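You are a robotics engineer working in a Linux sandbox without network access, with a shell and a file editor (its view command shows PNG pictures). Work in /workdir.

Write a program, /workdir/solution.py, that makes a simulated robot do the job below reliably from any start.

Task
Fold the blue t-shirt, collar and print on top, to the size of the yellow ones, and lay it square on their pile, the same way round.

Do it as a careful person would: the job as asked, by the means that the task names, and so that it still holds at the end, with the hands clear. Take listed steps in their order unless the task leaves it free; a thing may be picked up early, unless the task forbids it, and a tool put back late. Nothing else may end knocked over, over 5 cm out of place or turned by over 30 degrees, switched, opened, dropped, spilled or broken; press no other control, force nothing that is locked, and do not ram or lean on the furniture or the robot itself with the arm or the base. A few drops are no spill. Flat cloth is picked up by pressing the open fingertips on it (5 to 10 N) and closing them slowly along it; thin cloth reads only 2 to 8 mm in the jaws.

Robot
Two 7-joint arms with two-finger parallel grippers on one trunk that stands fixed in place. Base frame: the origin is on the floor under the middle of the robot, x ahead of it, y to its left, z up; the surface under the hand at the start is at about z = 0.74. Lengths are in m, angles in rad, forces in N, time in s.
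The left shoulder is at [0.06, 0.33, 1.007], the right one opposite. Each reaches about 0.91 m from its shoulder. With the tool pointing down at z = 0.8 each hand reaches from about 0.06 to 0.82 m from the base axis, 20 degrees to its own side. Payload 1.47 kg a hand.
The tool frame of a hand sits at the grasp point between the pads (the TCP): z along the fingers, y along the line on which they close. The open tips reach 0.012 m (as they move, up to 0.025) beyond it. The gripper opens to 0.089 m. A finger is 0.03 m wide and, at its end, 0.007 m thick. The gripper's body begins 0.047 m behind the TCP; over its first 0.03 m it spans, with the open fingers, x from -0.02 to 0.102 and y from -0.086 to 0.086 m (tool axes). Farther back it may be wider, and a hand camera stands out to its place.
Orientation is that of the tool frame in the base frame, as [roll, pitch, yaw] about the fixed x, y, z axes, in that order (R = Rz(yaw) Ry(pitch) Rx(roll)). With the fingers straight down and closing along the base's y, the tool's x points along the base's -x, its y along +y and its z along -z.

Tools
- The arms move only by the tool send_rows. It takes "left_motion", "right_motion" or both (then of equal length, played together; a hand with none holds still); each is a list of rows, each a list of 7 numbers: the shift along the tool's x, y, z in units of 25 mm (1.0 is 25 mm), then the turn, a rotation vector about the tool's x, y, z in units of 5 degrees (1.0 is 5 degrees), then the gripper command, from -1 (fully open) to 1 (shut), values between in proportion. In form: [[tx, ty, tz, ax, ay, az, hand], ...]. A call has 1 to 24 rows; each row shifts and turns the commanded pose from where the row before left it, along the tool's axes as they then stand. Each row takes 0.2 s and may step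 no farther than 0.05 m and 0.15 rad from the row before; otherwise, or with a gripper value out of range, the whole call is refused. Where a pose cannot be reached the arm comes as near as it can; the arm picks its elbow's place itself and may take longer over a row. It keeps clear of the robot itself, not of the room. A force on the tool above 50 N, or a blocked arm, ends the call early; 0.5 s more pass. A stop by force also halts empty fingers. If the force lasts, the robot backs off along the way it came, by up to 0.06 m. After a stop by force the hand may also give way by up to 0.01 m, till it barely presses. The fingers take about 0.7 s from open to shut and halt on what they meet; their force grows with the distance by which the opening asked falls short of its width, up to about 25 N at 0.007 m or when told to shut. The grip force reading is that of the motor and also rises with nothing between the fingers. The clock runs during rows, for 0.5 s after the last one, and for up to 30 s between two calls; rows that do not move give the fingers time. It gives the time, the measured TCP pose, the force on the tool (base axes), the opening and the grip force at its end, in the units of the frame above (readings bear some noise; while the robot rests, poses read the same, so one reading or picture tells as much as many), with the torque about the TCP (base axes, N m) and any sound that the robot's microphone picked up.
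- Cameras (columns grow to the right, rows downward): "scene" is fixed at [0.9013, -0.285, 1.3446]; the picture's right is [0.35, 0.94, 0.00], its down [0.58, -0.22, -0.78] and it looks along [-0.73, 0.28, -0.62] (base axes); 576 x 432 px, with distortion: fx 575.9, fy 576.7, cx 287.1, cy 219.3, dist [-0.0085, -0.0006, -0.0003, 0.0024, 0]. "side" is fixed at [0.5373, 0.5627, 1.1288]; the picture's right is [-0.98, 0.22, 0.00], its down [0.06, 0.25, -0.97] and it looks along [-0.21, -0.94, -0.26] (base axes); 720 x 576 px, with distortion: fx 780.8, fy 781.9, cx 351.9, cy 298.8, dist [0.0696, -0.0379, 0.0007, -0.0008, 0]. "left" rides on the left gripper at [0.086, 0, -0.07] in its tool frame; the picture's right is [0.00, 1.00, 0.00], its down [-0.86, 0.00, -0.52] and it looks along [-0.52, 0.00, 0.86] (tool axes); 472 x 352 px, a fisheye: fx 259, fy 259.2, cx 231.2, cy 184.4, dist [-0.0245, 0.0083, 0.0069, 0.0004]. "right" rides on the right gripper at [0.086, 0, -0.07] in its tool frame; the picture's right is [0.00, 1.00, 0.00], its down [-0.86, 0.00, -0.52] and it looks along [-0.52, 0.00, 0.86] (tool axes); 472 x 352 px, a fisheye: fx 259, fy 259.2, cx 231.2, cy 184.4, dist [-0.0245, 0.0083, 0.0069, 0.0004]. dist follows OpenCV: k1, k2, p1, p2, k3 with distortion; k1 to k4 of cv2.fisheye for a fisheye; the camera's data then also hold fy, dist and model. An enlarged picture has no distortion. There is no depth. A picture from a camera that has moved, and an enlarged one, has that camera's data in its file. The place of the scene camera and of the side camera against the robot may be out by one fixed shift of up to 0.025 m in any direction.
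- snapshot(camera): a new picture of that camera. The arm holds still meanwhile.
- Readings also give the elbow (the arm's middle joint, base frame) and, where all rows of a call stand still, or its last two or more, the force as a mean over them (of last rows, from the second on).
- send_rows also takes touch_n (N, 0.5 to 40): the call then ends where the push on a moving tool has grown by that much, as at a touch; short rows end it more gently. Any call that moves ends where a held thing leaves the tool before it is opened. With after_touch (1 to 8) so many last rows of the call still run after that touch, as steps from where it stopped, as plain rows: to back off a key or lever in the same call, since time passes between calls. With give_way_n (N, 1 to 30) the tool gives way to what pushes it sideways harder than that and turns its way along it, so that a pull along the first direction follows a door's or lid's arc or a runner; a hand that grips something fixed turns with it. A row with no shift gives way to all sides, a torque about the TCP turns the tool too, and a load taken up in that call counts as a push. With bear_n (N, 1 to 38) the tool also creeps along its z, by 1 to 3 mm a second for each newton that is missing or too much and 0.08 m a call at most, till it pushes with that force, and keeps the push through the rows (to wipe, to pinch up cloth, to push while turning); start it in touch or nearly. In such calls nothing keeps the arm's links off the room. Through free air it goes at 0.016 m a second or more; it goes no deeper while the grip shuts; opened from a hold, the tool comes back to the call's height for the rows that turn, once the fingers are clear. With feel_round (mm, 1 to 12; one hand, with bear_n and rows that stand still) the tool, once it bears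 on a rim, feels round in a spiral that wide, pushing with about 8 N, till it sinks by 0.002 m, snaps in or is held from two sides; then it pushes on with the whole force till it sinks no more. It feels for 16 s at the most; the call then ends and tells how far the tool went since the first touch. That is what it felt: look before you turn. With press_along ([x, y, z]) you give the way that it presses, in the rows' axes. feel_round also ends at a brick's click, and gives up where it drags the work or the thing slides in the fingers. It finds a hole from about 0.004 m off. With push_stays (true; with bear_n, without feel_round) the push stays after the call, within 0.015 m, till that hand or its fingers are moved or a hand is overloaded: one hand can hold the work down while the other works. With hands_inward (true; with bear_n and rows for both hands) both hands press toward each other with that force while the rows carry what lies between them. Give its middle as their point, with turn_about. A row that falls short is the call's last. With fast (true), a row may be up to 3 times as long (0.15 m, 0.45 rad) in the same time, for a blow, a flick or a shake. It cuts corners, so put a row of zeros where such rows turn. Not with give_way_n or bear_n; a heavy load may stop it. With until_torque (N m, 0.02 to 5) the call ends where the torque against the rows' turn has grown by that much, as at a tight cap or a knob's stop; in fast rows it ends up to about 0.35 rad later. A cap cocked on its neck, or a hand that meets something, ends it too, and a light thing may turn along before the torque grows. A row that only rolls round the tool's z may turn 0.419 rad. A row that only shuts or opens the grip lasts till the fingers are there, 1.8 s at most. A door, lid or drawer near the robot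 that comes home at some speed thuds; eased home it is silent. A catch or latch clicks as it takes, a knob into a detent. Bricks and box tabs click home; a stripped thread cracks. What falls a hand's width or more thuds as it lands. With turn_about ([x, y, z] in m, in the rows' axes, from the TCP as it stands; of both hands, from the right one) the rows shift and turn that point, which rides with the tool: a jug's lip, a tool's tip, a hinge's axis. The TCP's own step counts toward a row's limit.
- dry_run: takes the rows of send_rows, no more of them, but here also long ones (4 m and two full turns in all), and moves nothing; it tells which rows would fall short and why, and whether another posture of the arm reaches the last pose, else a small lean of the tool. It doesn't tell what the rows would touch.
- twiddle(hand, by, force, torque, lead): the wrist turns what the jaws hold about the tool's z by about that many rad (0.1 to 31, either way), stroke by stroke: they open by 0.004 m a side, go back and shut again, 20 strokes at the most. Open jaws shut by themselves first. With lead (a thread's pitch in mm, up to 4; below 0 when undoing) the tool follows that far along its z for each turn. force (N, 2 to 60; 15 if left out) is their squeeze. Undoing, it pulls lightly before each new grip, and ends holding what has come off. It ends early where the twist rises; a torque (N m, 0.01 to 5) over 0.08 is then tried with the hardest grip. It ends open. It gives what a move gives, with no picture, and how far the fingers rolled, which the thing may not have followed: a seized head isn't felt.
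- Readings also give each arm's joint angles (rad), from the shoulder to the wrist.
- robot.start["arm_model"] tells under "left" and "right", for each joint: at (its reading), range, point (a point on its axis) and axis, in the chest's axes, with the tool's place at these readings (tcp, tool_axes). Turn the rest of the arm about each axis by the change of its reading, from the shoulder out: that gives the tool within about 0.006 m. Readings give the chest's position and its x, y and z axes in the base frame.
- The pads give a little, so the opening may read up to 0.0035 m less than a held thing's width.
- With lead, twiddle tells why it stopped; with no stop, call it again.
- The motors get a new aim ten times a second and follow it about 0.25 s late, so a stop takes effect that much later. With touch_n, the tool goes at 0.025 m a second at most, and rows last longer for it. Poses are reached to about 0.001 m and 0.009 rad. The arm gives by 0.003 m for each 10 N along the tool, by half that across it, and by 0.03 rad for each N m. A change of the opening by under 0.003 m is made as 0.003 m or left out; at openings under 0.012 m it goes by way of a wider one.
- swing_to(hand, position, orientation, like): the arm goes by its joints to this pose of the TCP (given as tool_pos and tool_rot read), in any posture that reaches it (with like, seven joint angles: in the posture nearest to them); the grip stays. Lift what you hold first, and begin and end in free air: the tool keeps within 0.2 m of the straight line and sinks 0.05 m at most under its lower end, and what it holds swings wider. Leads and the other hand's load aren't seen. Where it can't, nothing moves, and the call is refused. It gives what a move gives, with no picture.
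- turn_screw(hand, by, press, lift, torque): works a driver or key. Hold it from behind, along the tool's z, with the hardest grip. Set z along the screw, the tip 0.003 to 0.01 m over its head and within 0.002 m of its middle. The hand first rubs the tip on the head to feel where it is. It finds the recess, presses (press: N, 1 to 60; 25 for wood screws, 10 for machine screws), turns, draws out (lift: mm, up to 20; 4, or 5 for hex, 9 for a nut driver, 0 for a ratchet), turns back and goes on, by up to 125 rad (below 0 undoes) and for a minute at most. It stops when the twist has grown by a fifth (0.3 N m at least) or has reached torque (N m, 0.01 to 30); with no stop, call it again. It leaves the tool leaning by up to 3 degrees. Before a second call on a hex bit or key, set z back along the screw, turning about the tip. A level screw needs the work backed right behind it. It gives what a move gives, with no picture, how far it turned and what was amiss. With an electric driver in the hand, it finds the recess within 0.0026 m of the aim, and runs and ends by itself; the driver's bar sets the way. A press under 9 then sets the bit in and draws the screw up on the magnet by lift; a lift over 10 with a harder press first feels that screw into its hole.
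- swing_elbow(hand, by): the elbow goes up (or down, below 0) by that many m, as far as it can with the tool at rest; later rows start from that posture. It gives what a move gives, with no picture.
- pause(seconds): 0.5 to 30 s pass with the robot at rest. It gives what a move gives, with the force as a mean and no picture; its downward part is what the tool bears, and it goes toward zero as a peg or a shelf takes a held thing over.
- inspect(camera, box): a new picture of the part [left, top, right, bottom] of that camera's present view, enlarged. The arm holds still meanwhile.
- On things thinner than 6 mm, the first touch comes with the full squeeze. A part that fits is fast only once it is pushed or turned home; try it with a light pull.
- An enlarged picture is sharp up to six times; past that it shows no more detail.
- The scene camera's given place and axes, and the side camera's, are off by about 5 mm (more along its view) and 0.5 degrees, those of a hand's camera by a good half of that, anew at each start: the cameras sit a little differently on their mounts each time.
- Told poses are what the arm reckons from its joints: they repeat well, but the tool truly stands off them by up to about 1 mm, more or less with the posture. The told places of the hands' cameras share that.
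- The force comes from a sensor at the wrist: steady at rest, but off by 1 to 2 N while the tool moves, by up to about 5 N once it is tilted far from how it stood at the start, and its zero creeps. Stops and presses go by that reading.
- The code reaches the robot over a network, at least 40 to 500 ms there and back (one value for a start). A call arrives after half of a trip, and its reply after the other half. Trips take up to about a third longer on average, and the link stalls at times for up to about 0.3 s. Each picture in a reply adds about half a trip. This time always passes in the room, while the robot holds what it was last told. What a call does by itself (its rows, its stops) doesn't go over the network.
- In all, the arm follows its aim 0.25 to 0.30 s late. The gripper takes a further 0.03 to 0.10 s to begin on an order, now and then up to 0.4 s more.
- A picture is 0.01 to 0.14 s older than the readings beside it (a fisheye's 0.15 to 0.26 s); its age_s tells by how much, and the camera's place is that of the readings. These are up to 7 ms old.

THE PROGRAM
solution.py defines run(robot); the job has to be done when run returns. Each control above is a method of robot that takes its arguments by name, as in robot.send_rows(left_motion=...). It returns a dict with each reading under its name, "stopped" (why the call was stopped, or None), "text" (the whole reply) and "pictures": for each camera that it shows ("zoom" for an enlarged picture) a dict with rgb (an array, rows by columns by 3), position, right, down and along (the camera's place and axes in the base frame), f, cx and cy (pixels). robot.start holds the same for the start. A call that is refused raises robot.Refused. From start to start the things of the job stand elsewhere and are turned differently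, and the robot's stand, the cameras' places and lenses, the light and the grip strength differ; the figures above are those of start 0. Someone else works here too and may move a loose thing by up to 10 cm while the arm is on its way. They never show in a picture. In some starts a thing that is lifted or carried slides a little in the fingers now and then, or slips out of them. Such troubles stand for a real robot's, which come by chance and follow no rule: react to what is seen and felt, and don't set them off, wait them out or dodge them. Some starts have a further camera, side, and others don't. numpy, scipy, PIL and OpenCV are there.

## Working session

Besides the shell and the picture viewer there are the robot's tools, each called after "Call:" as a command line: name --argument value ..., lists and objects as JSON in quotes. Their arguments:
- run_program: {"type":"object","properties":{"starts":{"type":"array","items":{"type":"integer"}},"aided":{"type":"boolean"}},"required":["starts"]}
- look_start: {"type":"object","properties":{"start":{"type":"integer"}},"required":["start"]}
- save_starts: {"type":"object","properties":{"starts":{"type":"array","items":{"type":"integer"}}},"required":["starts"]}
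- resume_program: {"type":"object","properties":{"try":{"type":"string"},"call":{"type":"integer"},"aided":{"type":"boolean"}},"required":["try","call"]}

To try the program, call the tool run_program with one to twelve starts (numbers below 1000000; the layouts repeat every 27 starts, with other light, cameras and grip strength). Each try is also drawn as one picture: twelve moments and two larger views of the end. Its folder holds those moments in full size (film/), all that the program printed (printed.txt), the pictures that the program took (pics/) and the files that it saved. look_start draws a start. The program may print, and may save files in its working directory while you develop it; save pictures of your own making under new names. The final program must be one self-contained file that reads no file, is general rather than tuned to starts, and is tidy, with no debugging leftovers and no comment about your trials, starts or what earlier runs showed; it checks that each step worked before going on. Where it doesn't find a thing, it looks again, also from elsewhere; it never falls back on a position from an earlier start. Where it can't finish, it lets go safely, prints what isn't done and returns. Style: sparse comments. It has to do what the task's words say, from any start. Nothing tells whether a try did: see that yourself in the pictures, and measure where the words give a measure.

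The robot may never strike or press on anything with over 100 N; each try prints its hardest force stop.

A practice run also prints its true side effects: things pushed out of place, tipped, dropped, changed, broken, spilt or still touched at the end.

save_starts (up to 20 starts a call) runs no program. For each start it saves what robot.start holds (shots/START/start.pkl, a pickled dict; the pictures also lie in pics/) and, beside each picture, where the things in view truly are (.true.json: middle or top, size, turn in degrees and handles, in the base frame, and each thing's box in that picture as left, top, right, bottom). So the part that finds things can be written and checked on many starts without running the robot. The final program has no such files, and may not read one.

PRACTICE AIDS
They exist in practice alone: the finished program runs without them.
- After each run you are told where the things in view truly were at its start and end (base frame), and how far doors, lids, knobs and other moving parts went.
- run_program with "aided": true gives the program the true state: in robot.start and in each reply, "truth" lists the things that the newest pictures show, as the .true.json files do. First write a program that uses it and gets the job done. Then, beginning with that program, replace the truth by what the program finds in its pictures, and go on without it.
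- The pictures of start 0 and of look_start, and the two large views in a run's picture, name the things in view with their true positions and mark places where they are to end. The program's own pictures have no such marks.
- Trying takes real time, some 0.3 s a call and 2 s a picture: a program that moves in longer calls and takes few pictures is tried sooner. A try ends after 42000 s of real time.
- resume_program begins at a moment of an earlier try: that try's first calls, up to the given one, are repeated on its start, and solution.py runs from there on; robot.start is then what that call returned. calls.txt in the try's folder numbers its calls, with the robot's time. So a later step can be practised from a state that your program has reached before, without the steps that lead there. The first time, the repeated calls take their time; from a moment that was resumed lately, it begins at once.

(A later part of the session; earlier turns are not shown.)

```bash
cd /workdir && cat src/see.py
```

```text
# ---------------------------------------------------------------- pictures

def project(cam, points):
    """Pixels of a hand camera's fisheye picture, and which of the points it can show."""
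    d = np.asarray(points, float) - cam['position']
    x, y, z = (d @ np.asarray(cam[k]) for k in ('right', 'down', 'along'))
    r = np.hypot(x, y) + 1e-12
    t = np.minimum(np.arctan2(r, z), 1.3)
    scale = t * np.polyval([*cam['dist'][3::-1], 1.0], t * t) / r
    uv = np.stack([cam['cx'] + cam['f'] * x * scale, cam['cy'] + cam['fy'] * y * scale], -1)
    return uv.astype(np.float32), ((uv >= 1) & (uv < np.array(cam['rgb'].shape[1::-1]) - 2)).all(-1)


def hand_cover(cam, pose):
    """Pixels of a hand camera's picture that its own fingers and palm may hide."""
    position, axes = pose.frame()
    y = pose.width / 2
    cover = np.zeros(cam['rgb'].shape[:2], np.uint8)
    boxes = [((-0.03, 0.03), (-0.09, 0.09), (-0.069, -0.055))]
    for s in (-1, 1):
        boxes.append(((-0.02, 0.02), (s * (y - 0.004), s * (y + 0.018)), (-0.04, 0.030 - 0.15 * pose.width)))
        boxes.append(((-0.02, 0.02), (s * (y - 0.004), s * (y + 0.045)), (-0.06, -0.012)))
    for box in boxes:
        corners = np.stack(np.meshgrid(*box), -1).reshape(-1, 3) @ axes.T + position
        cv2.fillConvexPoly(cover, cv2.convexHull(project(cam, corners)[0].astype(np.int32)), 255)
    return cover


def places(mask):
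    return MAP_LOW + CELL * np.argwhere(mask)


def sample(image, xy, order=1):
    index = np.moveaxis((np.asarray(xy) - MAP_LOW) / CELL, -1, 0)
    return ndimage.map_coordinates(np.asarray(image, np.float32), index, order=order, mode='nearest')


def depth_in(mask):
    """How far each cell lies inside the mask's outline; below zero outside."""
    inner, outer = (cv2.distanceTransform(m.astype(np.uint8), cv2.DIST_L2, 5) for m in (mask, ~mask))
    return CELL * np.where(mask, inner - 0.5, 0.5 - outer).clip(-500, 500)


def biggest(mask):
    labels, count = ndimage.label(ndimage.binary_opening(mask))
    if not count:
        return labels > 0
    return ndimage.binary_fill_holes(labels == 1 + np.argmax(np.bincount(labels.ravel())[1:]))


def area(mask):
    return mask.sum() * CELL ** 2


def polygon(corners):
    index = np.round((corners - MAP_LOW)[:, ::-1] / CELL).astype(np.int32)
    return cv2.fillPoly(np.zeros(MAP_SHAPE, np.uint8), [index], 1) > 0


def hull_of(mask):
    hull = np.zeros(mask.shape, np.uint8)
    if mask.any():
        cv2.fillConvexPoly(hull, cv2.convexHull(cv2.findNonZero(mask.astype(np.uint8))), 1)
    return hull > 0


class Sight:
    """A hand camera's picture, laid out as a map of the level plane at some height over the table."""

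    def __init__(self, cam, pose, height):
        self.cam, self.pose, self.height = cam, pose, height
        cells = MAP_LOW + CELL * np.moveaxis(np.indices(MAP_SHAPE), 0, -1)
        uv, inside = project(cam, np.dstack([cells, np.full(MAP_SHAPE, TABLE_Z + height)]))
        self.seen = inside & (cv2.remap(hand_cover(cam, pose), uv, None, cv2.INTER_NEAREST) == 0)
        self.rgb = cv2.remap(cam['rgb'], uv, None, cv2.INTER_LINEAR).astype(np.float32)

    def on_level(self, height):
        return Sight(self.cam, self.pose, height)

    def shares(self, blur=1):
        rgb = cv2.blur(self.rgb, (blur, blur))
        return np.moveaxis(rgb / (rgb.sum(-1, keepdims=True) + 12), -1, 0)

    def blue(self):
        r, g, b = self.shares()
        return (b - r > 0.12) & (g > r) & self.seen

    def yellow(self):
        r, g, b = self.shares(2)
        warm = (r - b > 0.075) & (g > b) & self.seen
        strength = (g - b) / (g + 1e-3)
        return warm & (strength > np.percentile(strength[warm], 35) + 0.17) if warm.any() else warm

    def table(self):
        r, g, b = self.shares(5)
        warm = (r - b > 0.075) & (g > b) & self.seen
        if warm.any():
            warm &= r - b > 0.6 * np.median((r - b)[warm])
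        return biggest(ndimage.binary_opening(warm | self.blue(), iterations=4))

    def print_on(self, mask):
        """The white print on that piece of cloth."""
        inner = ndimage.binary_erosion(mask, iterations=3)
        if not inner.any():
            return inner
        colour = 1 - self.rgb.min(-1) / (self.rgb.max(-1) + 1)
        bright = self.rgb.sum(-1) > np.median(self.rgb[inner].sum(-1))
        return inner & bright & (colour < 0.6 * np.median(colour[inner]))

    def shows_whole(self, mask):
        return mask.any() and not (ndimage.binary_dilation(mask, iterations=3) & ~self.seen).any()


# ---------------------------------------------------------------- shapes

class Frame:
    """A place on the table with a direction u; v points to its left."""

    def __init__(self, origin, angle):
        self.origin, self.angle = np.asarray(origin, float), float(angle)
        self.u = heading(angle)
        self.v = perp(self.u)

    def place(self, points):
        return self.origin + np.asarray(points) @ [self.u, self.v]

    def local(self, points):
        return (np.asarray(points) - self.origin) @ np.transpose([self.u, self.v])


def line_through(corners, step=0.004):
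    return np.vstack([np.linspace(p, q, max(2, int(dist(p, q) / step))) for p, q in zip(corners, corners[1:])])


def both_sides(half):
    return [(u, -v) for u, v in half[::-1]] + list(half)


def extreme(points, way, band=0.005):
    reach = points @ way
    middle = points[reach > reach.max() - band].mean(0)
    return middle + (reach.max() - middle @ way) * way


def fit_outline(depth, outline, guess, shift, turn, weight=None):
    """The frame near guess that lays the outline best on the edge of a mask, and the mean miss."""
    best = np.array([*guess.origin, guess.angle])
    for scale in (1, 0.3, 0.1, 0.03):
        steps = np.linspace(-scale, scale, 11)
        tried = best + np.stack(np.meshgrid(steps * shift, steps * shift, steps[::2] * turn), -1).reshape(-1, 3)
        c, s = np.cos(tried[:, 2:]), np.sin(tried[:, 2:])
        points = tried[:, None, :2] + np.dstack([c * outline[:, 0] - s * outline[:, 1], s * outline[:, 0] + c * outline[:, 1]])
        miss = np.minimum(np.abs(sample(depth, points)), 0.006 + 0.3 * scale * shift)
        counts = np.ones(miss.shape) if weight is None else sample(weight, points, 0)
        cost = ((miss * counts).sum(1) + 0.05) / (counts.sum(1) + 5)
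        best = tried[np.argmin(cost)]
    return Frame(best[:2], best[2]), float(cost.min())


class Parcel(Frame):
    """A folded shirt: its middle, with u toward the collar, its size, and how well it fills that rectangle."""

    def __init__(self, sight, mask):
        points, self.print = places(mask), places(sight.print_on(mask))
        middle, _, angle = cv2.minAreaRect(points.astype(np.float32))
        upward = np.array(middle) - self.print.mean(0) if len(self.print) else heading(0.0)
        angle = angle_of(upward) + wrap(np.radians(angle) - angle_of(upward), np.pi / 2)
        super().__init__(middle, angle)
        self.points = points
        self.size = np.ptp(self.local(points), axis=0) + CELL
        self.fill = len(points) * CELL ** 2 / self.size.prod()
        self.face_up = len(self.print) * CELL ** 2 > 0.001

    def corners(self):
        return self.place(self.size / 2 * [[1, 1], [1, -1], [-1, -1], [-1, 1]])

    def is_like(self, other, slack, fill):
        if not self.face_up or self.fill < fill:
            return False
        return np.abs(self.size - other.size).max() < slack and abs(self.local(self.print.mean(0))[1]) < slack

    def lies_on(self, other, slack):
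        local = other.local(self.points)
        edges = np.array([local.max(0), -local.min(0)]) + CELL / 2 - other.size / 2
        return np.abs(edges).max() < slack and abs(wrap(self.angle - other.angle)) < 0.13

    def follow(self, sight, mask):
        """Moves this parcel to where a partly hidden view shows it; tells whether it lay elsewhere."""
        known = ndimage.binary_erosion(sight.seen & ~sight.blue(), iterations=7)
        outline = line_through([*self.local(self.corners()), self.size / 2], 0.008) * 0.98
        depth = depth_in(hull_of(mask))
        near, wide = (fit_outline(depth, outline, self, *search, known) for search in ((0.01, 0.05), (0.11, 0.3)))
        if wide[1] > min(0.7 * near[1], 0.0045) or dist(wide[0].origin, self.origin) < 0.015:
            return False
        Frame.__init__(self, wide[0].origin, self.angle + wrap(wide[0].angle - self.angle))
        return True


def corners_of(mask, rounding):
    return cv2.approxPolyDP(cv2.convexHull(places(mask).astype(np.float32)), rounding, True)[:, 0].astype(float)


def pick_ends(mask, turn):
    """Two ends to lay the shirt out by, left one first: in turn the farthest apart, the widest across, a hem's."""
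    corners = corners_of(mask, 0.025 if turn % 3 == 2 else 0.0005)
    pairs = [(p, q) for p in corners for q in corners]
    if turn % 3 == 0:
        pair = max(pairs, key=lambda ends: dist(*ends))
    elif turn % 3 == 1:
        pair = max(pairs, key=lambda ends: ends[0][1] - ends[1][1])
    else:
        depth = depth_in(mask)
        pair = min(zip(corners, np.roll(corners, 1, 0)),
                   key=lambda ends: abs(dist(*ends) - HEM) - 3 * sample(depth, np.linspace(*ends)).min())
    return sorted(pair, key=lambda p: -p[1])


def find_collar(mask, axis):
    """The frame of a spread or side-folded shirt: the middle of its collar end, with u toward the hem."""
    points = places(mask)
    top = Frame(extreme(points, -heading(axis), 0.02), axis)
    top, miss = fit_outline(depth_in(mask), line_through(both_sides(COLLAR), 0.002), top, 0.03, 0.25)
    for _ in range(2):
        shirt = Frame(top.origin, axis)
        u, v = shirt.local(points).T
        low, high = np.percentile(v[u > u.max() - 0.05], [0.5, 99.5])
        middle = (low + high) / 2
        if 0.66 * HEM < high - low < 0.88 * HEM:  # just one corner is turned in
            middle = high - HEM / 2 if middle > 0 else low + HEM / 2
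        axis += np.arctan2(middle, u.max() - 0.025)
    return Frame(top.origin, axis), miss


def find_hem(mask):
    """The frame in the middle of a hem that lies free with both its corners, with u toward the collar; or None."""
    depth, corners = depth_in(mask), corners_of(mask, 0.008)
    outline = line_through(both_sides([(0.0, HEM / 2 - 0.003), (0.12, HEM / 2)]))
    fits = []
    for p in corners:
        for q in corners:
            guess = Frame((p + q) / 2, angle_of(p - q) - np.pi / 2)
            if abs(dist(p, q) - HEM) < 0.04 and sample(depth, guess.place([[0.05, 0]]))[0] > 0:
                fits.append(fit_outline(depth, outline, guess, 0.015, 0.1))
    frame, miss = min(fits, key=lambda fit: fit[1], default=(None, 1.0))
    return frame if miss < 0.0055 else None


def near_edge(local, v):
    """Where the cloth begins on the line at v."""
    return local[np.argsort(np.abs(local[:, 1] - v))[:400], 0].min()


def next_flap(local, line):
    """Where to take hold of the next part of a shirt that lies beyond a fold line; hem corners come first."""
    hem = local[:, 0].max()
    for low, high in ((hem - 0.045, hem - 0.015), (0.0, 0.25)):
        for side in (-1, 1):
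            point = extreme(local[(local[:, 0] > low) & (local[:, 0] < high)], np.array([0.0, side]))
            if side * point[1] > line + 0.05:
                return point
    return None


def height_of_print(views):
    """How high the print on a pile lies, from two sights of it with their masks."""
    spots, drifts = [], []
    for sight, mask in views:
        blot, eye = biggest(sight.print_on(mask)), np.asarray(sight.cam['position'])
        if not blot.any():
            raise Trouble('the print on the pile was not found')
        spots.append(places(blot).mean(0))
        drifts.append((eye[:2] - spots[-1]) / (eye[2] - TABLE_Z - sight.height))
    closing = drifts[1] - drifts[0]
    return views[0][0].height + float((spots[0] - spots[1]) @ closing / (closing @ closing))


def has_moved(mask, sight, xy):
    """Whether the cloth round xy no longer lies as in the mask."""
    spots = xy + np.stack(np.meshgrid(*[np.arange(-0.03, 0.031, 0.003)] * 2), -1).reshape(-1, 2)
    spots = spots[sample(sight.seen, spots, 0) > 0]
    was, now = sample(mask, spots, 0) > 0, sample(sight.blue(), spots, 0) > 0
    return (was & ~now).sum() > 0.7 * was.sum() + 5 or (now & ~was).sum() > 0.8 * (~was).sum() + 5
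```

```bash
cd /workdir && cat src/act.py
```

```text
# ---------------------------------------------------------------- handling cloth

def yaw_for(hand, xy, closing, camera_side):
    """The yaw that closes the jaws along that direction, with the camera as near to that side as the wrist allows."""
    low, high = yaw_range(hand, xy)
    yaws = [angle_of(closing) + (k + 0.5) * np.pi for k in range(-4, 4)]
    return max((y for y in yaws if low + 0.15 < y < high - 0.15), key=lambda y: -heading(y) @ camera_side)


def nearer_hand(*points):
    return min(HANDS, key=lambda h: arm_length(h, points).max())


def travel(arms, goals):
    """Brings the empty hands to poses in free air, and a hand without a goal out of the way."""
    now, ends = arms.poses(), {}
    for h in HANDS:
        aside = SIDE[h] * goals[OTHER[h]].tip[1] + 0.55 if OTHER[h] in goals else 0.0
        ends[h] = goals.get(h, Pose([HOME[h][0], SIDE[h] * np.clip(aside, 0.47, 0.72), HOME[h][2]]))
    close = dist(now['left'].tip, now['right'].tip) < 0.35
    up = {h: Pose([p.tip[0], p.tip[1] + 0.06 * SIDE[h] * close, max(p.tip[2], TABLE_Z + 0.16)]) for h, p in now.items()}
    ways = {h: [up[h], ends[h]] for h in HANDS}
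    if not keeps_clear(plan(now, ways)[0], 0.03):
        ways = {h: [up[h], Pose(HOME[h] + [0, 0.15 * SIDE[h], 0]), Pose(None, ends[h].yaw), ends[h]] for h in HANDS}
    arms.move(ways)


def lowest(pose):
    """How far the lowest corner of the fingers lies under the point between their tips."""
    axes = tool_axes(pose.yaw, pose.lean)
    return abs(axes[2, 0]) * 0.015 + abs(axes[2, 1]) * (pose.width / 2 + 0.006)


def level_grip(hand, grip):
    """The grip with the lean that it needs for reach, if possible such that both fingertips still touch."""
    sideways = heading(grip.yaw)
    way = sideways if abs(sideways @ heading(azimuth(hand, grip.tip))) > 0.8 else None
    lean = lean_to_reach(hand, at(grip.tip, 0.02), (0, 0) if grip.lean is None else grip.lean, way)
    return Pose(at(grip.tip, 0.02), grip.yaw, lean, grip.width)


def check_hold(arms, hands):
    if not all(map(arms.holds, hands)):
        raise Trouble('the shirt slipped out of the fingers')


def stretch(arms, widest, force):
    """Draws the hands apart until the cloth is taut; gives their distance with it just so."""
    tips = {h: arms.pose(h).tip for h in HANDS}
    middle, line = (tips['left'] + tips['right']) / 2, unit(tips['left'] - tips['right'])
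    arms.move({h: [Pose(middle + SIDE[h] * line * widest / 2)] for h in HANDS}, step=0.008, touch_n=force)
    check_hold(arms, HANDS)
    return dist(arms.pose('left').tip, arms.pose('right').tip) - 0.006


def release(arms, hands, width=0.035, sweep=(0.0, 0.0)):
    """Opens the jaws, brushes on along sweep so that the pinched end falls flat, and rises."""
    sweep, ways = np.array([*sweep, 0.0]), {}
    steps = ((0, 0.002, 0.6 * width), (0, 0.004, width), (0.5, 0.005, width), (1, 0.008, width), (1.5, 0.12, width))
    for h in hands:
        p = arms.pose(h)
        ways[h] = [Pose(p.tip + k * sweep + [0, 0, z], None, p.lean, w) for k, z, w in steps]
    arms.move(ways)


def arc(start, end, rise, last, count=6):
    """Points (level place, height) of a half ellipse that turns a flap over."""
    turns = np.arange(1, count + 1) / count * np.pi
    return [(start + (end - start) * (1 - np.cos(t)) / 2, 0.004 + rise * np.sin(t) + last * t / np.pi) for t in turns]


def level_pair(frame, stations, yaws=None):
    """Ways for both hands through stations (along the frame, height, distance between the hands)."""
    return {h: [Pose(at(frame.place([u, SIDE[h] * span / 2]), z), yaws and yaws[h]) for u, z, span in stations] for h in HANDS}


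def carried(grips, start, stations):
    """Ways that keep the grips fixed in a frame that goes from start through stations (place, height, angle)."""
    ways = {h: [] for h in grips}
    for xy, z, angle, toe in stations:
        frame, turn = Frame(xy, angle), Frame((0, 0), angle - start.angle)
        for h, g in grips.items():
            lean = turn.place(g.lean) - toe * SIDE[h] * frame.v * (len(grips) - 1)
            ways[h].append(Pose(at(frame.place(start.local(g.tip)), z), g.yaw + turn.angle, lean, 0.0))
    return ways


def drawn_in(ways, most):
    """The ways with the hands shifted alike, by no more than most, wherever one of them would be out of reach."""
    for poses in zip(*ways.values()):
        for h, p in zip(ways, poses):
            short = wrist_span(h, p.tip, lean_to_reach(h, p.tip, p.lean)) - WRIST_REACH
            shift = np.clip(short, 0, most) * np.array([*heading(azimuth(h, p.tip)), 0.0])
            for q in poses:
                q.tip = q.tip - shift
    return ways
```

```bash
cd /workdir && cat src/job.py; cat src/dev.py; head -c 1500 src/var.py; cat mkvar.py
```

```text
# ---------------------------------------------------------------- the job

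class Job:
    def __init__(self, robot):
        self.arms = Arms(robot)
        self.table = np.zeros(MAP_SHAPE, bool)
        self.pile = self.pile_height = self.room = None
        self.where = {}

    # -- looking

    def picture(self, hand, height):
        cam = self.arms.call('snapshot', camera=hand)['pictures'][hand]
        return Sight(cam, self.arms.pose(hand), height)

    def look(self, xy, height=0.004, hand=None, lean=0.3):
        hand = hand or nearer_hand(xy)
        tip = [np.clip(xy[0], 0.35, 0.75) - 0.05, np.clip(xy[1], -0.65, 0.65), 1.16]
        travel(self.arms, {hand: Pose(tip, np.pi * SIDE[hand], (lean, 0), FULL)})
        for h in HANDS:
            self.arms.straighten(h)
        self.arms.call('pause', seconds=0.5)
        return self.picture(hand, height)

    def find(self, colour, height=0.004, hand=None):
        """A sight from right above the blue shirt or the yellow pile, and its mask."""
        spots = [self.where.get(colour), (0.55, 0.0), (0.55, -0.45), (0.55, 0.45), (0.35, 0.0), (0.75, 0.0)]
        for spot in spots:
            for _ in range(3 * (spot is not None)):
                sight = self.look(spot, height, hand)
                mask = biggest(getattr(sight, colour)() & self.table)
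                if area(mask) < 0.01:
                    break
                points = places(mask)
                self.where[colour] = middle = (points.min(0) + points.max(0)) / 2
                if sight.shows_whole(mask) and dist(middle, spot) < 0.06:
                    return sight, mask
                spot = middle
            hand = None
        raise Trouble(f'the {colour} cloth was not found')

    def survey(self):
        wood = np.zeros(MAP_SHAPE, bool)
        for y in (-0.3, 0.3):
            sight = self.look((0.5, y), 0.0, lean=0.42)
            wood |= sight.table()
            for colour in ('blue', 'yellow'):
                mask = biggest(getattr(sight, colour)() & hull_of(wood))
                if area(mask) > 0.01:
                    self.where[colour] = places(mask).mean(0)
        self.table = np.maximum.accumulate(hull_of(wood))
        self.measure_pile()

    def measure_pile(self, hand=None):
        sight, mask = self.find('yellow', self.pile_height or 0.03, hand)
        if self.pile_height is None:
            hand = nearer_hand(self.where['yellow'])
            second = self.look(self.where['yellow'] - [0, 0.16 * SIDE[hand]], sight.height, hand)
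            self.pile_height = height_of_print([(sight, mask), (second, biggest(second.yellow() & self.table))]) + 0.006
        sight = sight.on_level(self.pile_height - 0.014)
        pile = Parcel(sight, hull_of(biggest(sight.yellow() & self.table)))
        if not pile.face_up:
            raise Trouble('the print on the pile was not found')
        self.pile = pile

    def fold_line(self):
        """How far from its middle the shirt's sides are folded; the folds ease outward afterwards."""
        return self.pile.size[1] / 2 - V['line']

    def floor_at(self, xy, margin=0.03):
        return self.pile_height if (np.abs(self.pile.local(xy)) < self.pile.size / 2 + margin).all() else 0.0

    def room_for(self, outline, holds, ways):
        """The frame in which that outline lies on the table and clear of the pile, with the holds in reach."""
        free = np.minimum(depth_in(self.table) - 0.025, -depth_in(polygon(self.pile.corners())))
        outline = line_through(outline + outline[:1], 0.03)
        origins = np.stack(np.meshgrid(np.arange(0.55, 0.9, 0.01), np.arange(-0.5, 0.5, 0.01)), -1).reshape(-1, 2)
        angles, costs = np.radians(np.arange(-30, 31, 5)), []
        for angle in angles:
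            turned = Frame((0, 0), angle)
            clear = sample(free, origins[:, None] + turned.place(outline)).min(1)
            cost = ((0.045 - clear).clip(0) / 0.012) ** 2 + (angle / 0.25) ** 2 + (origins[:, 1] / 0.5) ** 2
            for hand, point, slack in holds:
                reach = arm_length(hand, origins + turned.place(point))
                cost += ((reach - 0.76).clip(0) / slack) ** 2 + ((reach - 0.6).clip(0) / 0.25) ** 2
            costs.append(cost)
        for k in np.argsort(costs, axis=None)[:300]:
            room = Frame(origins[k % len(origins)], angles[k // len(origins)])
            if feasible(ways(room), 0.02):
                self.room = room
                return room
        raise Trouble('there is no room to lay the shirt out')

    # -- gripping

    def pinch(self, grips, sight, mask, least=0.0012):
        """Presses the open fingertips on the cloth and closes them; lets go again unless every hand has cloth."""
        arms, poses = self.arms, {h: level_grip(h, g) for h, g in grips.items()}
        floor = max(self.floor_at(g.tip) for g in grips.values())
        apart = 0.1 * (len(grips) - 1)
        travel(arms, {h: Pose(at(p.tip[:2] + [0, apart * SIDE[h]], floor + 0.18), p.yaw, p.lean, p.width) for h, p in poses.items()})
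        arms.move({h: [Pose(at(p.tip, floor + 0.08), None, p.lean)] * 2 for h, p in poses.items()})
        if any(has_moved(mask, self.picture(h, sight.height), p.tip[:2]) for h, p in poses.items()):
            return False
        arms.move({h: [Pose(at(p.tip, floor + lowest(p) + z), None, p.lean) for z in (0.016, 0.007)] for h, p in poses.items()})
        width = max(p.width for p in poses.values())
        arms.jaws(grips, [width] * 4 + [width / 2, 0.0], bear_n=7)
        if all(arms.opening(h) > least for h in grips):
            return True
        release(arms, grips, width)
        return False

    def let_go(self):
        """Lays whatever the hands hold on the free part of the table and opens them."""
        arms = self.arms
        held = {h: p for h, p in arms.poses().items() if arms.holds(h)}
        try:
            if held and self.room:
                shift = self.room.place([-0.06, 0]) - np.mean([p.tip[:2] for p in held.values()], 0)
                ways = {h: [Pose(np.maximum(arms.pose(h).tip, at((-1, -1), 0.3))), Pose(HOME[h] + [0, 0.2 * SIDE[h], 0]), Pose()] for h in HANDS}
                for h, p in held.items():
                    ways[h][1:] = [Pose(at(p.tip[:2] + shift - k * self.room.u, z), None, p.lean) for k, z in ((0.2, 0.3), (0, 0.04))]
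                    ways[h][0].lean = p.lean
                arms.move(ways)
                self.where['blue'] = self.room.place([-0.15, 0])
        finally:
            arms.jaws(HANDS, [0.045] * 3)

    # -- the steps

    def lay_by_ends(self, sight, mask, turn, misses):
        """Takes two ends of the shirt, draws them taut and lays it out; tells whether it got hold of them."""
        arms, longer = self.arms, 0.11 * (turn > 0)

        def laying(room, span=0.42):
            return level_pair(room, [(-0.35 - longer, 0.34 + longer, span), (-0.05, 0.04, span), (0, 0.012, span)])

        outline = both_sides([(0.03, 0.23), (-0.08, 0.22), (-0.27 - longer, 0.17)])
        room = self.room_for(outline, [(h, (0, 0.21 * SIDE[h]), 0.03) for h in HANDS], laying)
        ends = pick_ends(mask, turn)
        line, inset = unit(ends[0] - ends[1]), 0.026 + 0.004 * misses
        grips = {}
        for h, p in zip(HANDS, ends):
            points = places(mask)
            inward = unit(points[np.linalg.norm(points - p, axis=1) < 0.04].mean(0) - p) if turn else -SIDE[h] * line
            grips[h] = Pose(p + inset * inward, yaw_for(h, p, perp(line), SIDE[h] * line), np.zeros(2), 0.04)
        while gap_between({h: level_grip(h, g) for h, g in grips.items()}) < 0.012 and np.linalg.norm(grips['left'].lean) < 0.4:
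            for h, g in grips.items():
                g.lean = g.lean - 0.05 * SIDE[h] * line
        if not self.pinch(grips, sight, mask):
            return False
        span = dist(grips['left'].tip, grips['right'].tip) + 0.05 * (turn == 0)
        yaws = {h: g.yaw + room.angle + np.pi / 2 - angle_of(line) for h, g in grips.items()}
        ways = level_pair(room, [(-0.15, 0.26, span), (-0.23, 0.38 + longer, span)], yaws)
        arms.move({h: [Pose(at(g.tip, 0.08), None, g.lean)] + ways[h] for h, g in grips.items()})
        arms.move(laying(room, stretch(arms, 0.58, 3.5)), step=0.04)
        release(arms, HANDS, 0.04)
        self.where['blue'] = room.place([-0.12, 0])
        return True

    def lay_by_hem(self, sight, mask, hem, misses):
        """Hangs the shirt by its hem, lays it face down and turns the corners in; tells whether it got hold of them."""
        arms = self.arms

        def yaws(room, degrees):
            return {h: room.angle + SIDE[h] * np.radians(degrees) for h in HANDS}

        def laying(room, span=0.3):
            legs = [level_pair(room, [(u, z, span)], yaws(room, yaw)) for u, z, yaw in ((-0.445, 0.46, 90), (-0.05, 0.04, 120), (0, 0.015, 135))]
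            return {h: [leg[h][0] for leg in legs] for h in HANDS}

        outline = [(u - 0.39, v - 0.015) for u, v in both_sides(COLLAR[2:3] + FLANK)]
        holds = [(h, (0, 0.16 * SIDE[h]), 0.03) for h in HANDS] + [(h, (0, 0.03 * SIDE[h]), 0.07) for h in HANDS]
        room = self.room_for(outline, holds, laying)
        points = places(mask)
        points = points[hem.local(points)[:, 0] < 0.1]
        grips = {}
        for h in HANDS:
            out = unit(SIDE[h] * np.sign(hem.v[1]) * hem.v - hem.u)
            tip = extreme(points, out) - (0.008 + 0.004 * misses) * out
            grips[h] = Pose(tip, SIDE[h] * 1.3 + wrap(angle_of(perp(out)) - SIDE[h] * 1.3, np.pi), None, 0.034)
        if not self.pinch(grips, sight, mask):
            return False
        ways = level_pair(room, [(-0.22, 0.36, 0.28), (-0.22, 0.48, 0.28)], yaws(room, 90))
        arms.move({h: [Pose(at(g.tip + 0.04 * hem.u, 0.12))] + ways[h] for h, g in grips.items()})
        span = stretch(arms, HEM + 0.05, 2.5)
        ways = laying(room, span)
        arms.move({h: way[:1] for h, way in ways.items()}, step=0.025)
        arms.move({h: way[1:] for h, way in ways.items()}, step=0.04)
        for h in ('right', 'left'):
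            s = SIDE[h]
            start, end = arms.pose(h).tip[:2], room.place([0, s * V['hem']])
            way = [Pose(at(xy, z + 0.006), yaws(room, 150 + 15 * k)[h]) for k, (xy, z) in enumerate(arc(start, end, 0.045, 0.008))]
            turned = feasible({h: way})
            if turned:
                arms.move({h: way}, step=0.03)
            release(arms, [h], 0.035, 0.012 * unit(room.u + (-s if turned else s) * room.v))
            if h == 'right':
                arms.move({h: [Pose(at(room.place([-0.25, -0.45]), 0.35))]})
        self.where['blue'] = room.place([-0.18, 0])
        return True

    def spread(self, turn):
        """Lays the shirt out, as often as it takes, until it can be laid on its face by the hem."""
        misses = 0
        for turn_limit in [turn + 6] * 12:
            sight, mask = self.find('blue')
            hem = find_hem(mask)
            if hem and self.lay_by_hem(sight, mask, hem, misses):
                return
            if not hem and self.lay_by_ends(sight, mask, turn, misses):
                turn, misses = turn + 1, 0
            elif misses < 3:
                misses += 1
            else:
                turn, misses = turn + 1, 0
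            if turn > turn_limit:
                break
        raise Trouble('the shirt could not be spread')

    def fold_sides(self):
        """Turns over whatever lies beyond the two fold lines, until a strip is left."""
        line, misses = self.fold_line(), 0
        for _ in range(10):
            sight, mask = self.find('blue')
            shirt, miss = find_collar(mask, self.room.angle)
            local = shirt.local(places(mask))
            if area(sight.print_on(mask)) > 0.0004 or miss > 0.004 or abs(local[:, 0].max() - LENGTH) > 0.035:
                raise Trouble('the shirt does not lie flat on its face')
            flap = next_flap(local, line)
            if flap is None:
                return shirt, sight, mask
            (u, v), s = flap, np.sign(flap[1])
            shift = V['shift']
            v -= s * (0.009 + 0.005 * misses)
            start, end = shirt.place([u, v]), shirt.place([u + shift, 2 * s * line - v])
            hand = nearer_hand(start, end)
            if not self.pinch({hand: Pose(start, yaw_for(hand, start, shirt.v, shirt.u), None, 0.032)}, sight, mask):
                misses += 1
                continue
            misses = 0
            self.arms.move({hand: [Pose(at(xy, z)) for xy, z in arc(start, end, V['rise'] * dist(start, end), 0.014)]}, step=0.03)
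            release(self.arms, [hand], 0.032, -s * shirt.v * 0.02)
        raise Trouble('the sides would not stay folded')

    def fold_in_half(self):
        """Carries the shoulders over to the hem, so that the chest comes on top."""
        for attempt in range(4):
            shirt, sight, mask = self.fold_sides()
            local = shirt.local(places(mask))
            low, high = np.percentile(local[local[:, 0] < 0.06, 1], [0.5, 99.5])
            grips = {}
            for h in HANDS:
                v = (low + high) / 2 + SIDE[h] * np.clip((high - low) / 2 - 0.018, 0.056, 0.066)
                tip = shirt.place([near_edge(local, v) + 0.015 + 0.005 * attempt, v])
                grips[h] = Pose(tip, shirt.angle + SIDE[h] * np.radians(250), -0.24 * SIDE[h] * shirt.v, 0.045)
            if self.pinch(grips, sight, mask, 0.0012 + 0.001 * (attempt < 2)):
                break
        else:
            raise Trouble('the shoulders could not be pinched')
        start = Frame(np.mean([g.tip for g in grips.values()], 0), shirt.angle)
        run = 2 * (self.pile.size[0] - shirt.local(start.origin)[0]) - 0.018
        back = 0.0
        while back < 0.16 and max(arm_length(h, g.tip + (run - back) * shirt.u) for h, g in grips.items()) > 0.835:
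            back += 0.01
        stations = [(start.place([-back, 0]), 0.03)] * (back > 0) + arc(start.place([-back, 0]), start.place([run - back, 0]), 0.4 * run, 0.024, 8)
        self.arms.move(carried(grips, start, [(xy, z, shirt.angle, 0.0) for xy, z in stations]), step=0.035)
        release(self.arms, HANDS, 0.045, 0.02 * shirt.u)
        self.where['blue'] = shirt.place([0.33 - back, 0])

    def onto_pile(self, parcel, grips):
        """Ways that hang the parcel over the far edge of the pile and lay it down from there."""
        start = Frame(np.mean([g.tip for g in grips.values()], 0), parcel.angle)
        u, v = parcel.local(start.origin)
        hang, angle = parcel.size[0] / 2 - u, parcel.angle + wrap(self.pile.angle - parcel.angle)
        floor, top, toe = self.floor_at(parcel.origin, 0.0), self.pile_height, V['toe']
        lift = [(start.place([k, 0]), z, start.angle, toe * t) for k, z, t in
                ((0, floor + 0.04, 0), (0.05, floor + 0.15, 0.8), (0.12, top + hang + 0.04, 1))]
        lay = [(self.pile.place([u + V['bias'] + k, v]), top + z, angle, toe * t) for k, z, t in
               ((hang - 0.005, hang + 0.035, 1), (hang - 0.005, hang, 1), (hang - 0.035, hang - 0.017, 1), (0.03, 0.04, 0.3), (0, 0.011, 0))]
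        return drawn_in(carried(grips, start, lift + lay), 0.025)

    def carry_over(self, parcel, sight, mask, misses):
        """Hangs the folded shirt by its fold and lays it on the pile, collar first; tells whether it got hold of it."""
        arms, hand = self.arms, nearer_hand(self.pile.origin)
        local = parcel.local(parcel.points)
        low, high = np.percentile(local[local[:, 0] < -0.06, 1], [0.5, 99.5])

        def edge(side, inset):
            v = (low + high) / 2 + side * max((high - low) / 2 - V['corner'], 0.056)
            return parcel.place([near_edge(local, v) + inset + 0.004 * misses, v])

        def follow_way(legs, step):
            arms.move({h: way[legs] for h, way in self.onto_pile(parcel, grips).items()}, step=step)

        grips = {h: Pose(edge(SIDE[h], 0.008), parcel.angle + SIDE[h] * np.radians(255), -0.24 * SIDE[h] * parcel.v, 0.05) for h in HANDS}
        if not feasible(self.onto_pile(parcel, grips)):
            grips = {hand: Pose(edge(0, 0.012), yaw_for(hand, parcel.origin, parcel.u, SIDE[hand] * parcel.v), (0, 0), 0.05)}
        if not self.pinch(grips, sight, mask, 0.0012 + 0.0033 * (misses < 2)):
            return False
        follow_way(slice(4), 0.03)
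        for _ in range(3):
            check_hold(arms, grips)
            sight = self.picture(hand, self.pile_height - 0.006)
            if not self.pile.follow(sight, biggest(sight.yellow() & self.table)):
                break
            follow_way(slice(3, 4), 0.03)
        follow_way(slice(4, None), 0.025)
        release(arms, grips, 0.05, -0.006 * self.pile.u)
        self.where['blue'] = self.where['yellow'] = self.pile.origin
        return True

    def stack(self):
        """Lays the folded shirt on the pile, and once more where it does not lie square."""
        eye = nearer_hand(self.pile.origin, self.where['blue'])
        self.measure_pile(eye)
        misses = 0
        for _ in range(6):
            sight, mask = self.find('blue', self.floor_at(self.where['blue'], 0.0) + 0.014, eye)
            parcel = Parcel(sight, mask)
            say('CHECK', parcel.size.round(3), self.pile.size.round(3), '%.2f' % parcel.fill, parcel.is_like(self.pile, 0.025, 0.8), parcel.lies_on(self.pile, 0.022))
            laid = self.floor_at(parcel.origin, 0.0) > 0
            if not parcel.is_like(self.pile, *((0.025, 0.8) if laid else (0.06, 0.75))):
                raise Trouble('the shirt is not folded to the size of the others')
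            if parcel.lies_on(self.pile, 0.025):
                return
            misses = 0 if self.carry_over(parcel, sight, mask, misses) else misses + 1
        raise Trouble('the shirt does not lie square on the pile')

    def do(self):
        self.survey()
        self.spread(0)
        self.fold_in_half()
        try:
            self.stack()
        finally:
            travel(self.arms, {})


import time, pickle, traceback, sys
_T = [time.time()]
_LOG = open('log.txt', 'w')
def say(*a):
    print(*a, file=_LOG, flush=True)
def shirt_of(r):
    t = [t for t in r.get('truth') or [] if 'blue' in t['name']]
    return t[0] if t else None
def step_name():
    f, names = sys._getframe(1), []
    while f:
        if f.f_code.co_name in STEPS: names.append(f.f_code.co_name)
        f = f.f_back
    return names[0] if names else '-'
STEPS = ('survey', 'measure_pile', 'lay_by_ends', 'lay_by_hem', 'fold_sides', 'fold_in_half', 'carry_over', 'stack', 'do', 'let_go', 'spread', 'settle', 'hang_out', 'turn_hem', 'finish')
class Logged:
    def __init__(self, robot):
        self.r, self.start, self.n = robot, robot.start, 0
        self.Refused = robot.Refused
        self.reply = None
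    def __getattr__(self, name):
        def f(**kw):
            r = self.reply = getattr(self.r, name)(**kw)
            self.n += 1
            _T.append(time.time())
            g = lambda k, p='%.3f': ' '.join(p % v for v in np.atleast_1d(r[k]))
            if 'left_tool_pos' in r:
                extra = [l[:230] for l in r['text'].split('\n') if not l.startswith(('clock', 'left_', 'right_', 'chest', 'left joints', 'right joints'))]
                n = max([len(v) for k, v in kw.items() if k.endswith('_motion')] + [0])
                side = lambda h: '%s w%.4f F%.0f q%s' % (g(h + '_tool_pos'), r[h + '_width'], np.linalg.norm(r[h + '_contact_force']), ','.join('%.1f' % r[h + '_joint angles'][k] for k in (0, 1, 6)))
                say('%3d %s %s[%d] t=%.1f real=%.0f L %s | R %s %s' % (self.n, step_name(), name[:5], n, r['clock'], _T[-1] - _T[-2], side('left'), side('right'), extra or ''))
            return r
        return f
class DevJob(Job):
    count = 0
    def keep(self, kind, sight, **more):
        self.count += 1
        d = dict(cam=sight.cam, tool=sight.pose.frame(), width=sight.pose.width, height=sight.height, truth=self.arms.robot.reply.get('truth'), call=self.arms.robot.n, **more)
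        pickle.dump(d, open('p%02d_%s_%s.pkl' % (self.count, step_name(), kind), 'wb'))
    def picture(self, hand, height):
        s = Job.picture(self, hand, height)
        if sys._getframe(1).f_code.co_name != 'look' or step_name() == 'survey':
            self.keep(hand, s)
        return s
    def find(self, colour, *a, **k):
        sight, mask = Job.find(self, colour, *a, **k)
        hand = min(HANDS, key=lambda h: dist(self.arms.pose(h).tip, sight.pose.tip))
        uv = project(sight.cam, np.c_[places(mask), np.full(mask.sum(), TABLE_Z + sight.height)])[0]
        box = [*np.maximum(uv.min(0) - 14, 0), *np.minimum(uv.max(0) + 14, [471, 351])]
        zoom = self.arms.call('inspect', camera=hand, box=[int(k) for k in box])['pictures']['zoom'] if colour == 'blue' else None
        self.keep(colour, sight, zoom=zoom)
        say('FOUND', colour, self.count, self.where[colour].round(3), shirt_of(self.arms.robot.reply) if colour == 'blue' else '')
        return sight, mask
    def measure_pile(self, *a):
        Job.measure_pile(self, *a)
        say('PILE', self.pile.origin.round(3), '%.1f' % np.degrees(self.pile.angle), self.pile.size.round(3), 'height %.4f' % self.pile_height)
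    def room_for(self, *a):
        r = Job.room_for(self, *a)
        say('ROOM', r.origin.round(3), '%.0f' % np.degrees(r.angle))
        return r
    def pinch(self, grips, *a, **k):
        ok = Job.pinch(self, grips, *a, **k)
        say('PINCH', step_name(), ok, {h[0]: (g.tip.round(3).tolist(), round(float(np.degrees(g.yaw))), level_grip(h, g).lean.round(2).tolist(), self.arms.opening(h)) for h, g in grips.items()}, 'gap %.3f' % gap_between(self.arms.poses()))
        return ok
PILES = [(.468,.174,-16),(.61,.265,10),(.508,.323,-14),(.552,.112,2),(.558,.152,2),(.476,.31,2),(.428,.229,-24),(.61,.046,-16),(.496,.293,18),(.639,.275,-17),(.558,.194,-19),(.371,.033,1),(.453,.194,-21),(.509,.165,2),(.494,.244,16),(.423,-.033,11),(.568,.178,10),(.518,.192,21),(.527,.181,-14),(.36,.548,9),(.632,.395,-10),(.56,.383,-11),(.548,.327,4),(.496,.275,26),(.467,.254,2),(.625,.233,-23),(.644,.185,-28)]
def run(robot):
    V.update(VAR.get(tuple(round(float(x), 4) for x in robot.start['pictures']['scene']['position']), {}))
    say('VAR', V)
    job = DevJob(Logged(robot))
    try:
        job.do()
    except Exception:
        say(traceback.format_exc()); print(traceback.format_exc()[-150:])
    for cam in ('scene', 'side'):
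        if cam in robot.start['pictures']:
            robot.snapshot(camera=cam)


V = {'hem': 0.02, 'line': 0.02, 'shift': -0.025, 'rise': 0.39, 'corner': 0.06, 'bias': 0.008, 'toe': 0.3}
VAR = {(0.7208, -0.4281, 1.4066): {'line': 0.019, 'shift': -0.032, 'hem': 0.025, 'corner': 0.06, 'toe': 0.0}, (0.8795, 0.2818, 1.327): {'line': 0.024, 'shift': -0.02, 'hem': 0.012, 'corner': 0.06, 'toe': 0.0}, (0.704, 0.2064, 1.451): {'line': 0.019, 'shift': -0.032, 'hem': 0.025, 'corner': 0.02, 'toe': 0.3}, (-0.0796, -0.4032, 1.333): {'line': 0.024, 'shift': -0.02, 'hem': 0.012, 'corner': 0.02, 'toe': 0.3}, (0.8956, -0.2341, 1.3902): {'line': 0.019, 'shift': -0.032, 'hem': 0.025, 'corner': 0.06, 'toe': 0.3}, (0.9348, -0.0172, 1.4831): {'line': 0.024, 'shift': -0.02, 'hem': 0.012, 'corner': 0.06, 'toe': 0.3}, (0.9572, -0.1405, 1.3313): {'line': 0.019, 'shift': -0.032, 'hem': 0.025, 'corner': 0.06, 'toe': 0.0}, (0.6402, -0.2505, 1.4718): {'line': 0.024, 'shift': -0.02, 'hem': 0.012, 'corner': 0.06, 'toe': 0.0}, (0.7989, 0.0122, 1.4125): {'line': 0.019, 'shift': -0.032, 'hem': 0.025, 'corner': 0.02, 'toe': 0.3}, (0.1233, 0.8031, 1.3668): {'line': 0.024, 'shift': -0.02, 'hem': 0.012, 'corner': 0.02, 'toe': 0.3}, (0.811, -0.4883, 1.2686): {'line': 0.019, 'shift': -0.032, 'hem': 0.025, 'corner': 0.06, 'toe': 0.3}, (0.6842, -0.433, 1.4269): {'line': 0.024, 'shift': -0.02, 'hem': 0.012, 'corner': 0.06, 'toe': 0.3}}
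# writes src/var.py from a dict start -> variant; starts are told apart by the scene camera's place
import pickle
def write(default,var):
    key=lambda s: tuple(round(float(x),4) for x in pickle.load(open(f'/workdir/shots/{s}/start.pkl','rb'))['pictures']['scene']['position'])
    open('/workdir/src/var.py','w').write('\n\nV = %r\nVAR = %r\n'%(default,{key(s):v for s,v in var.items()}))
```

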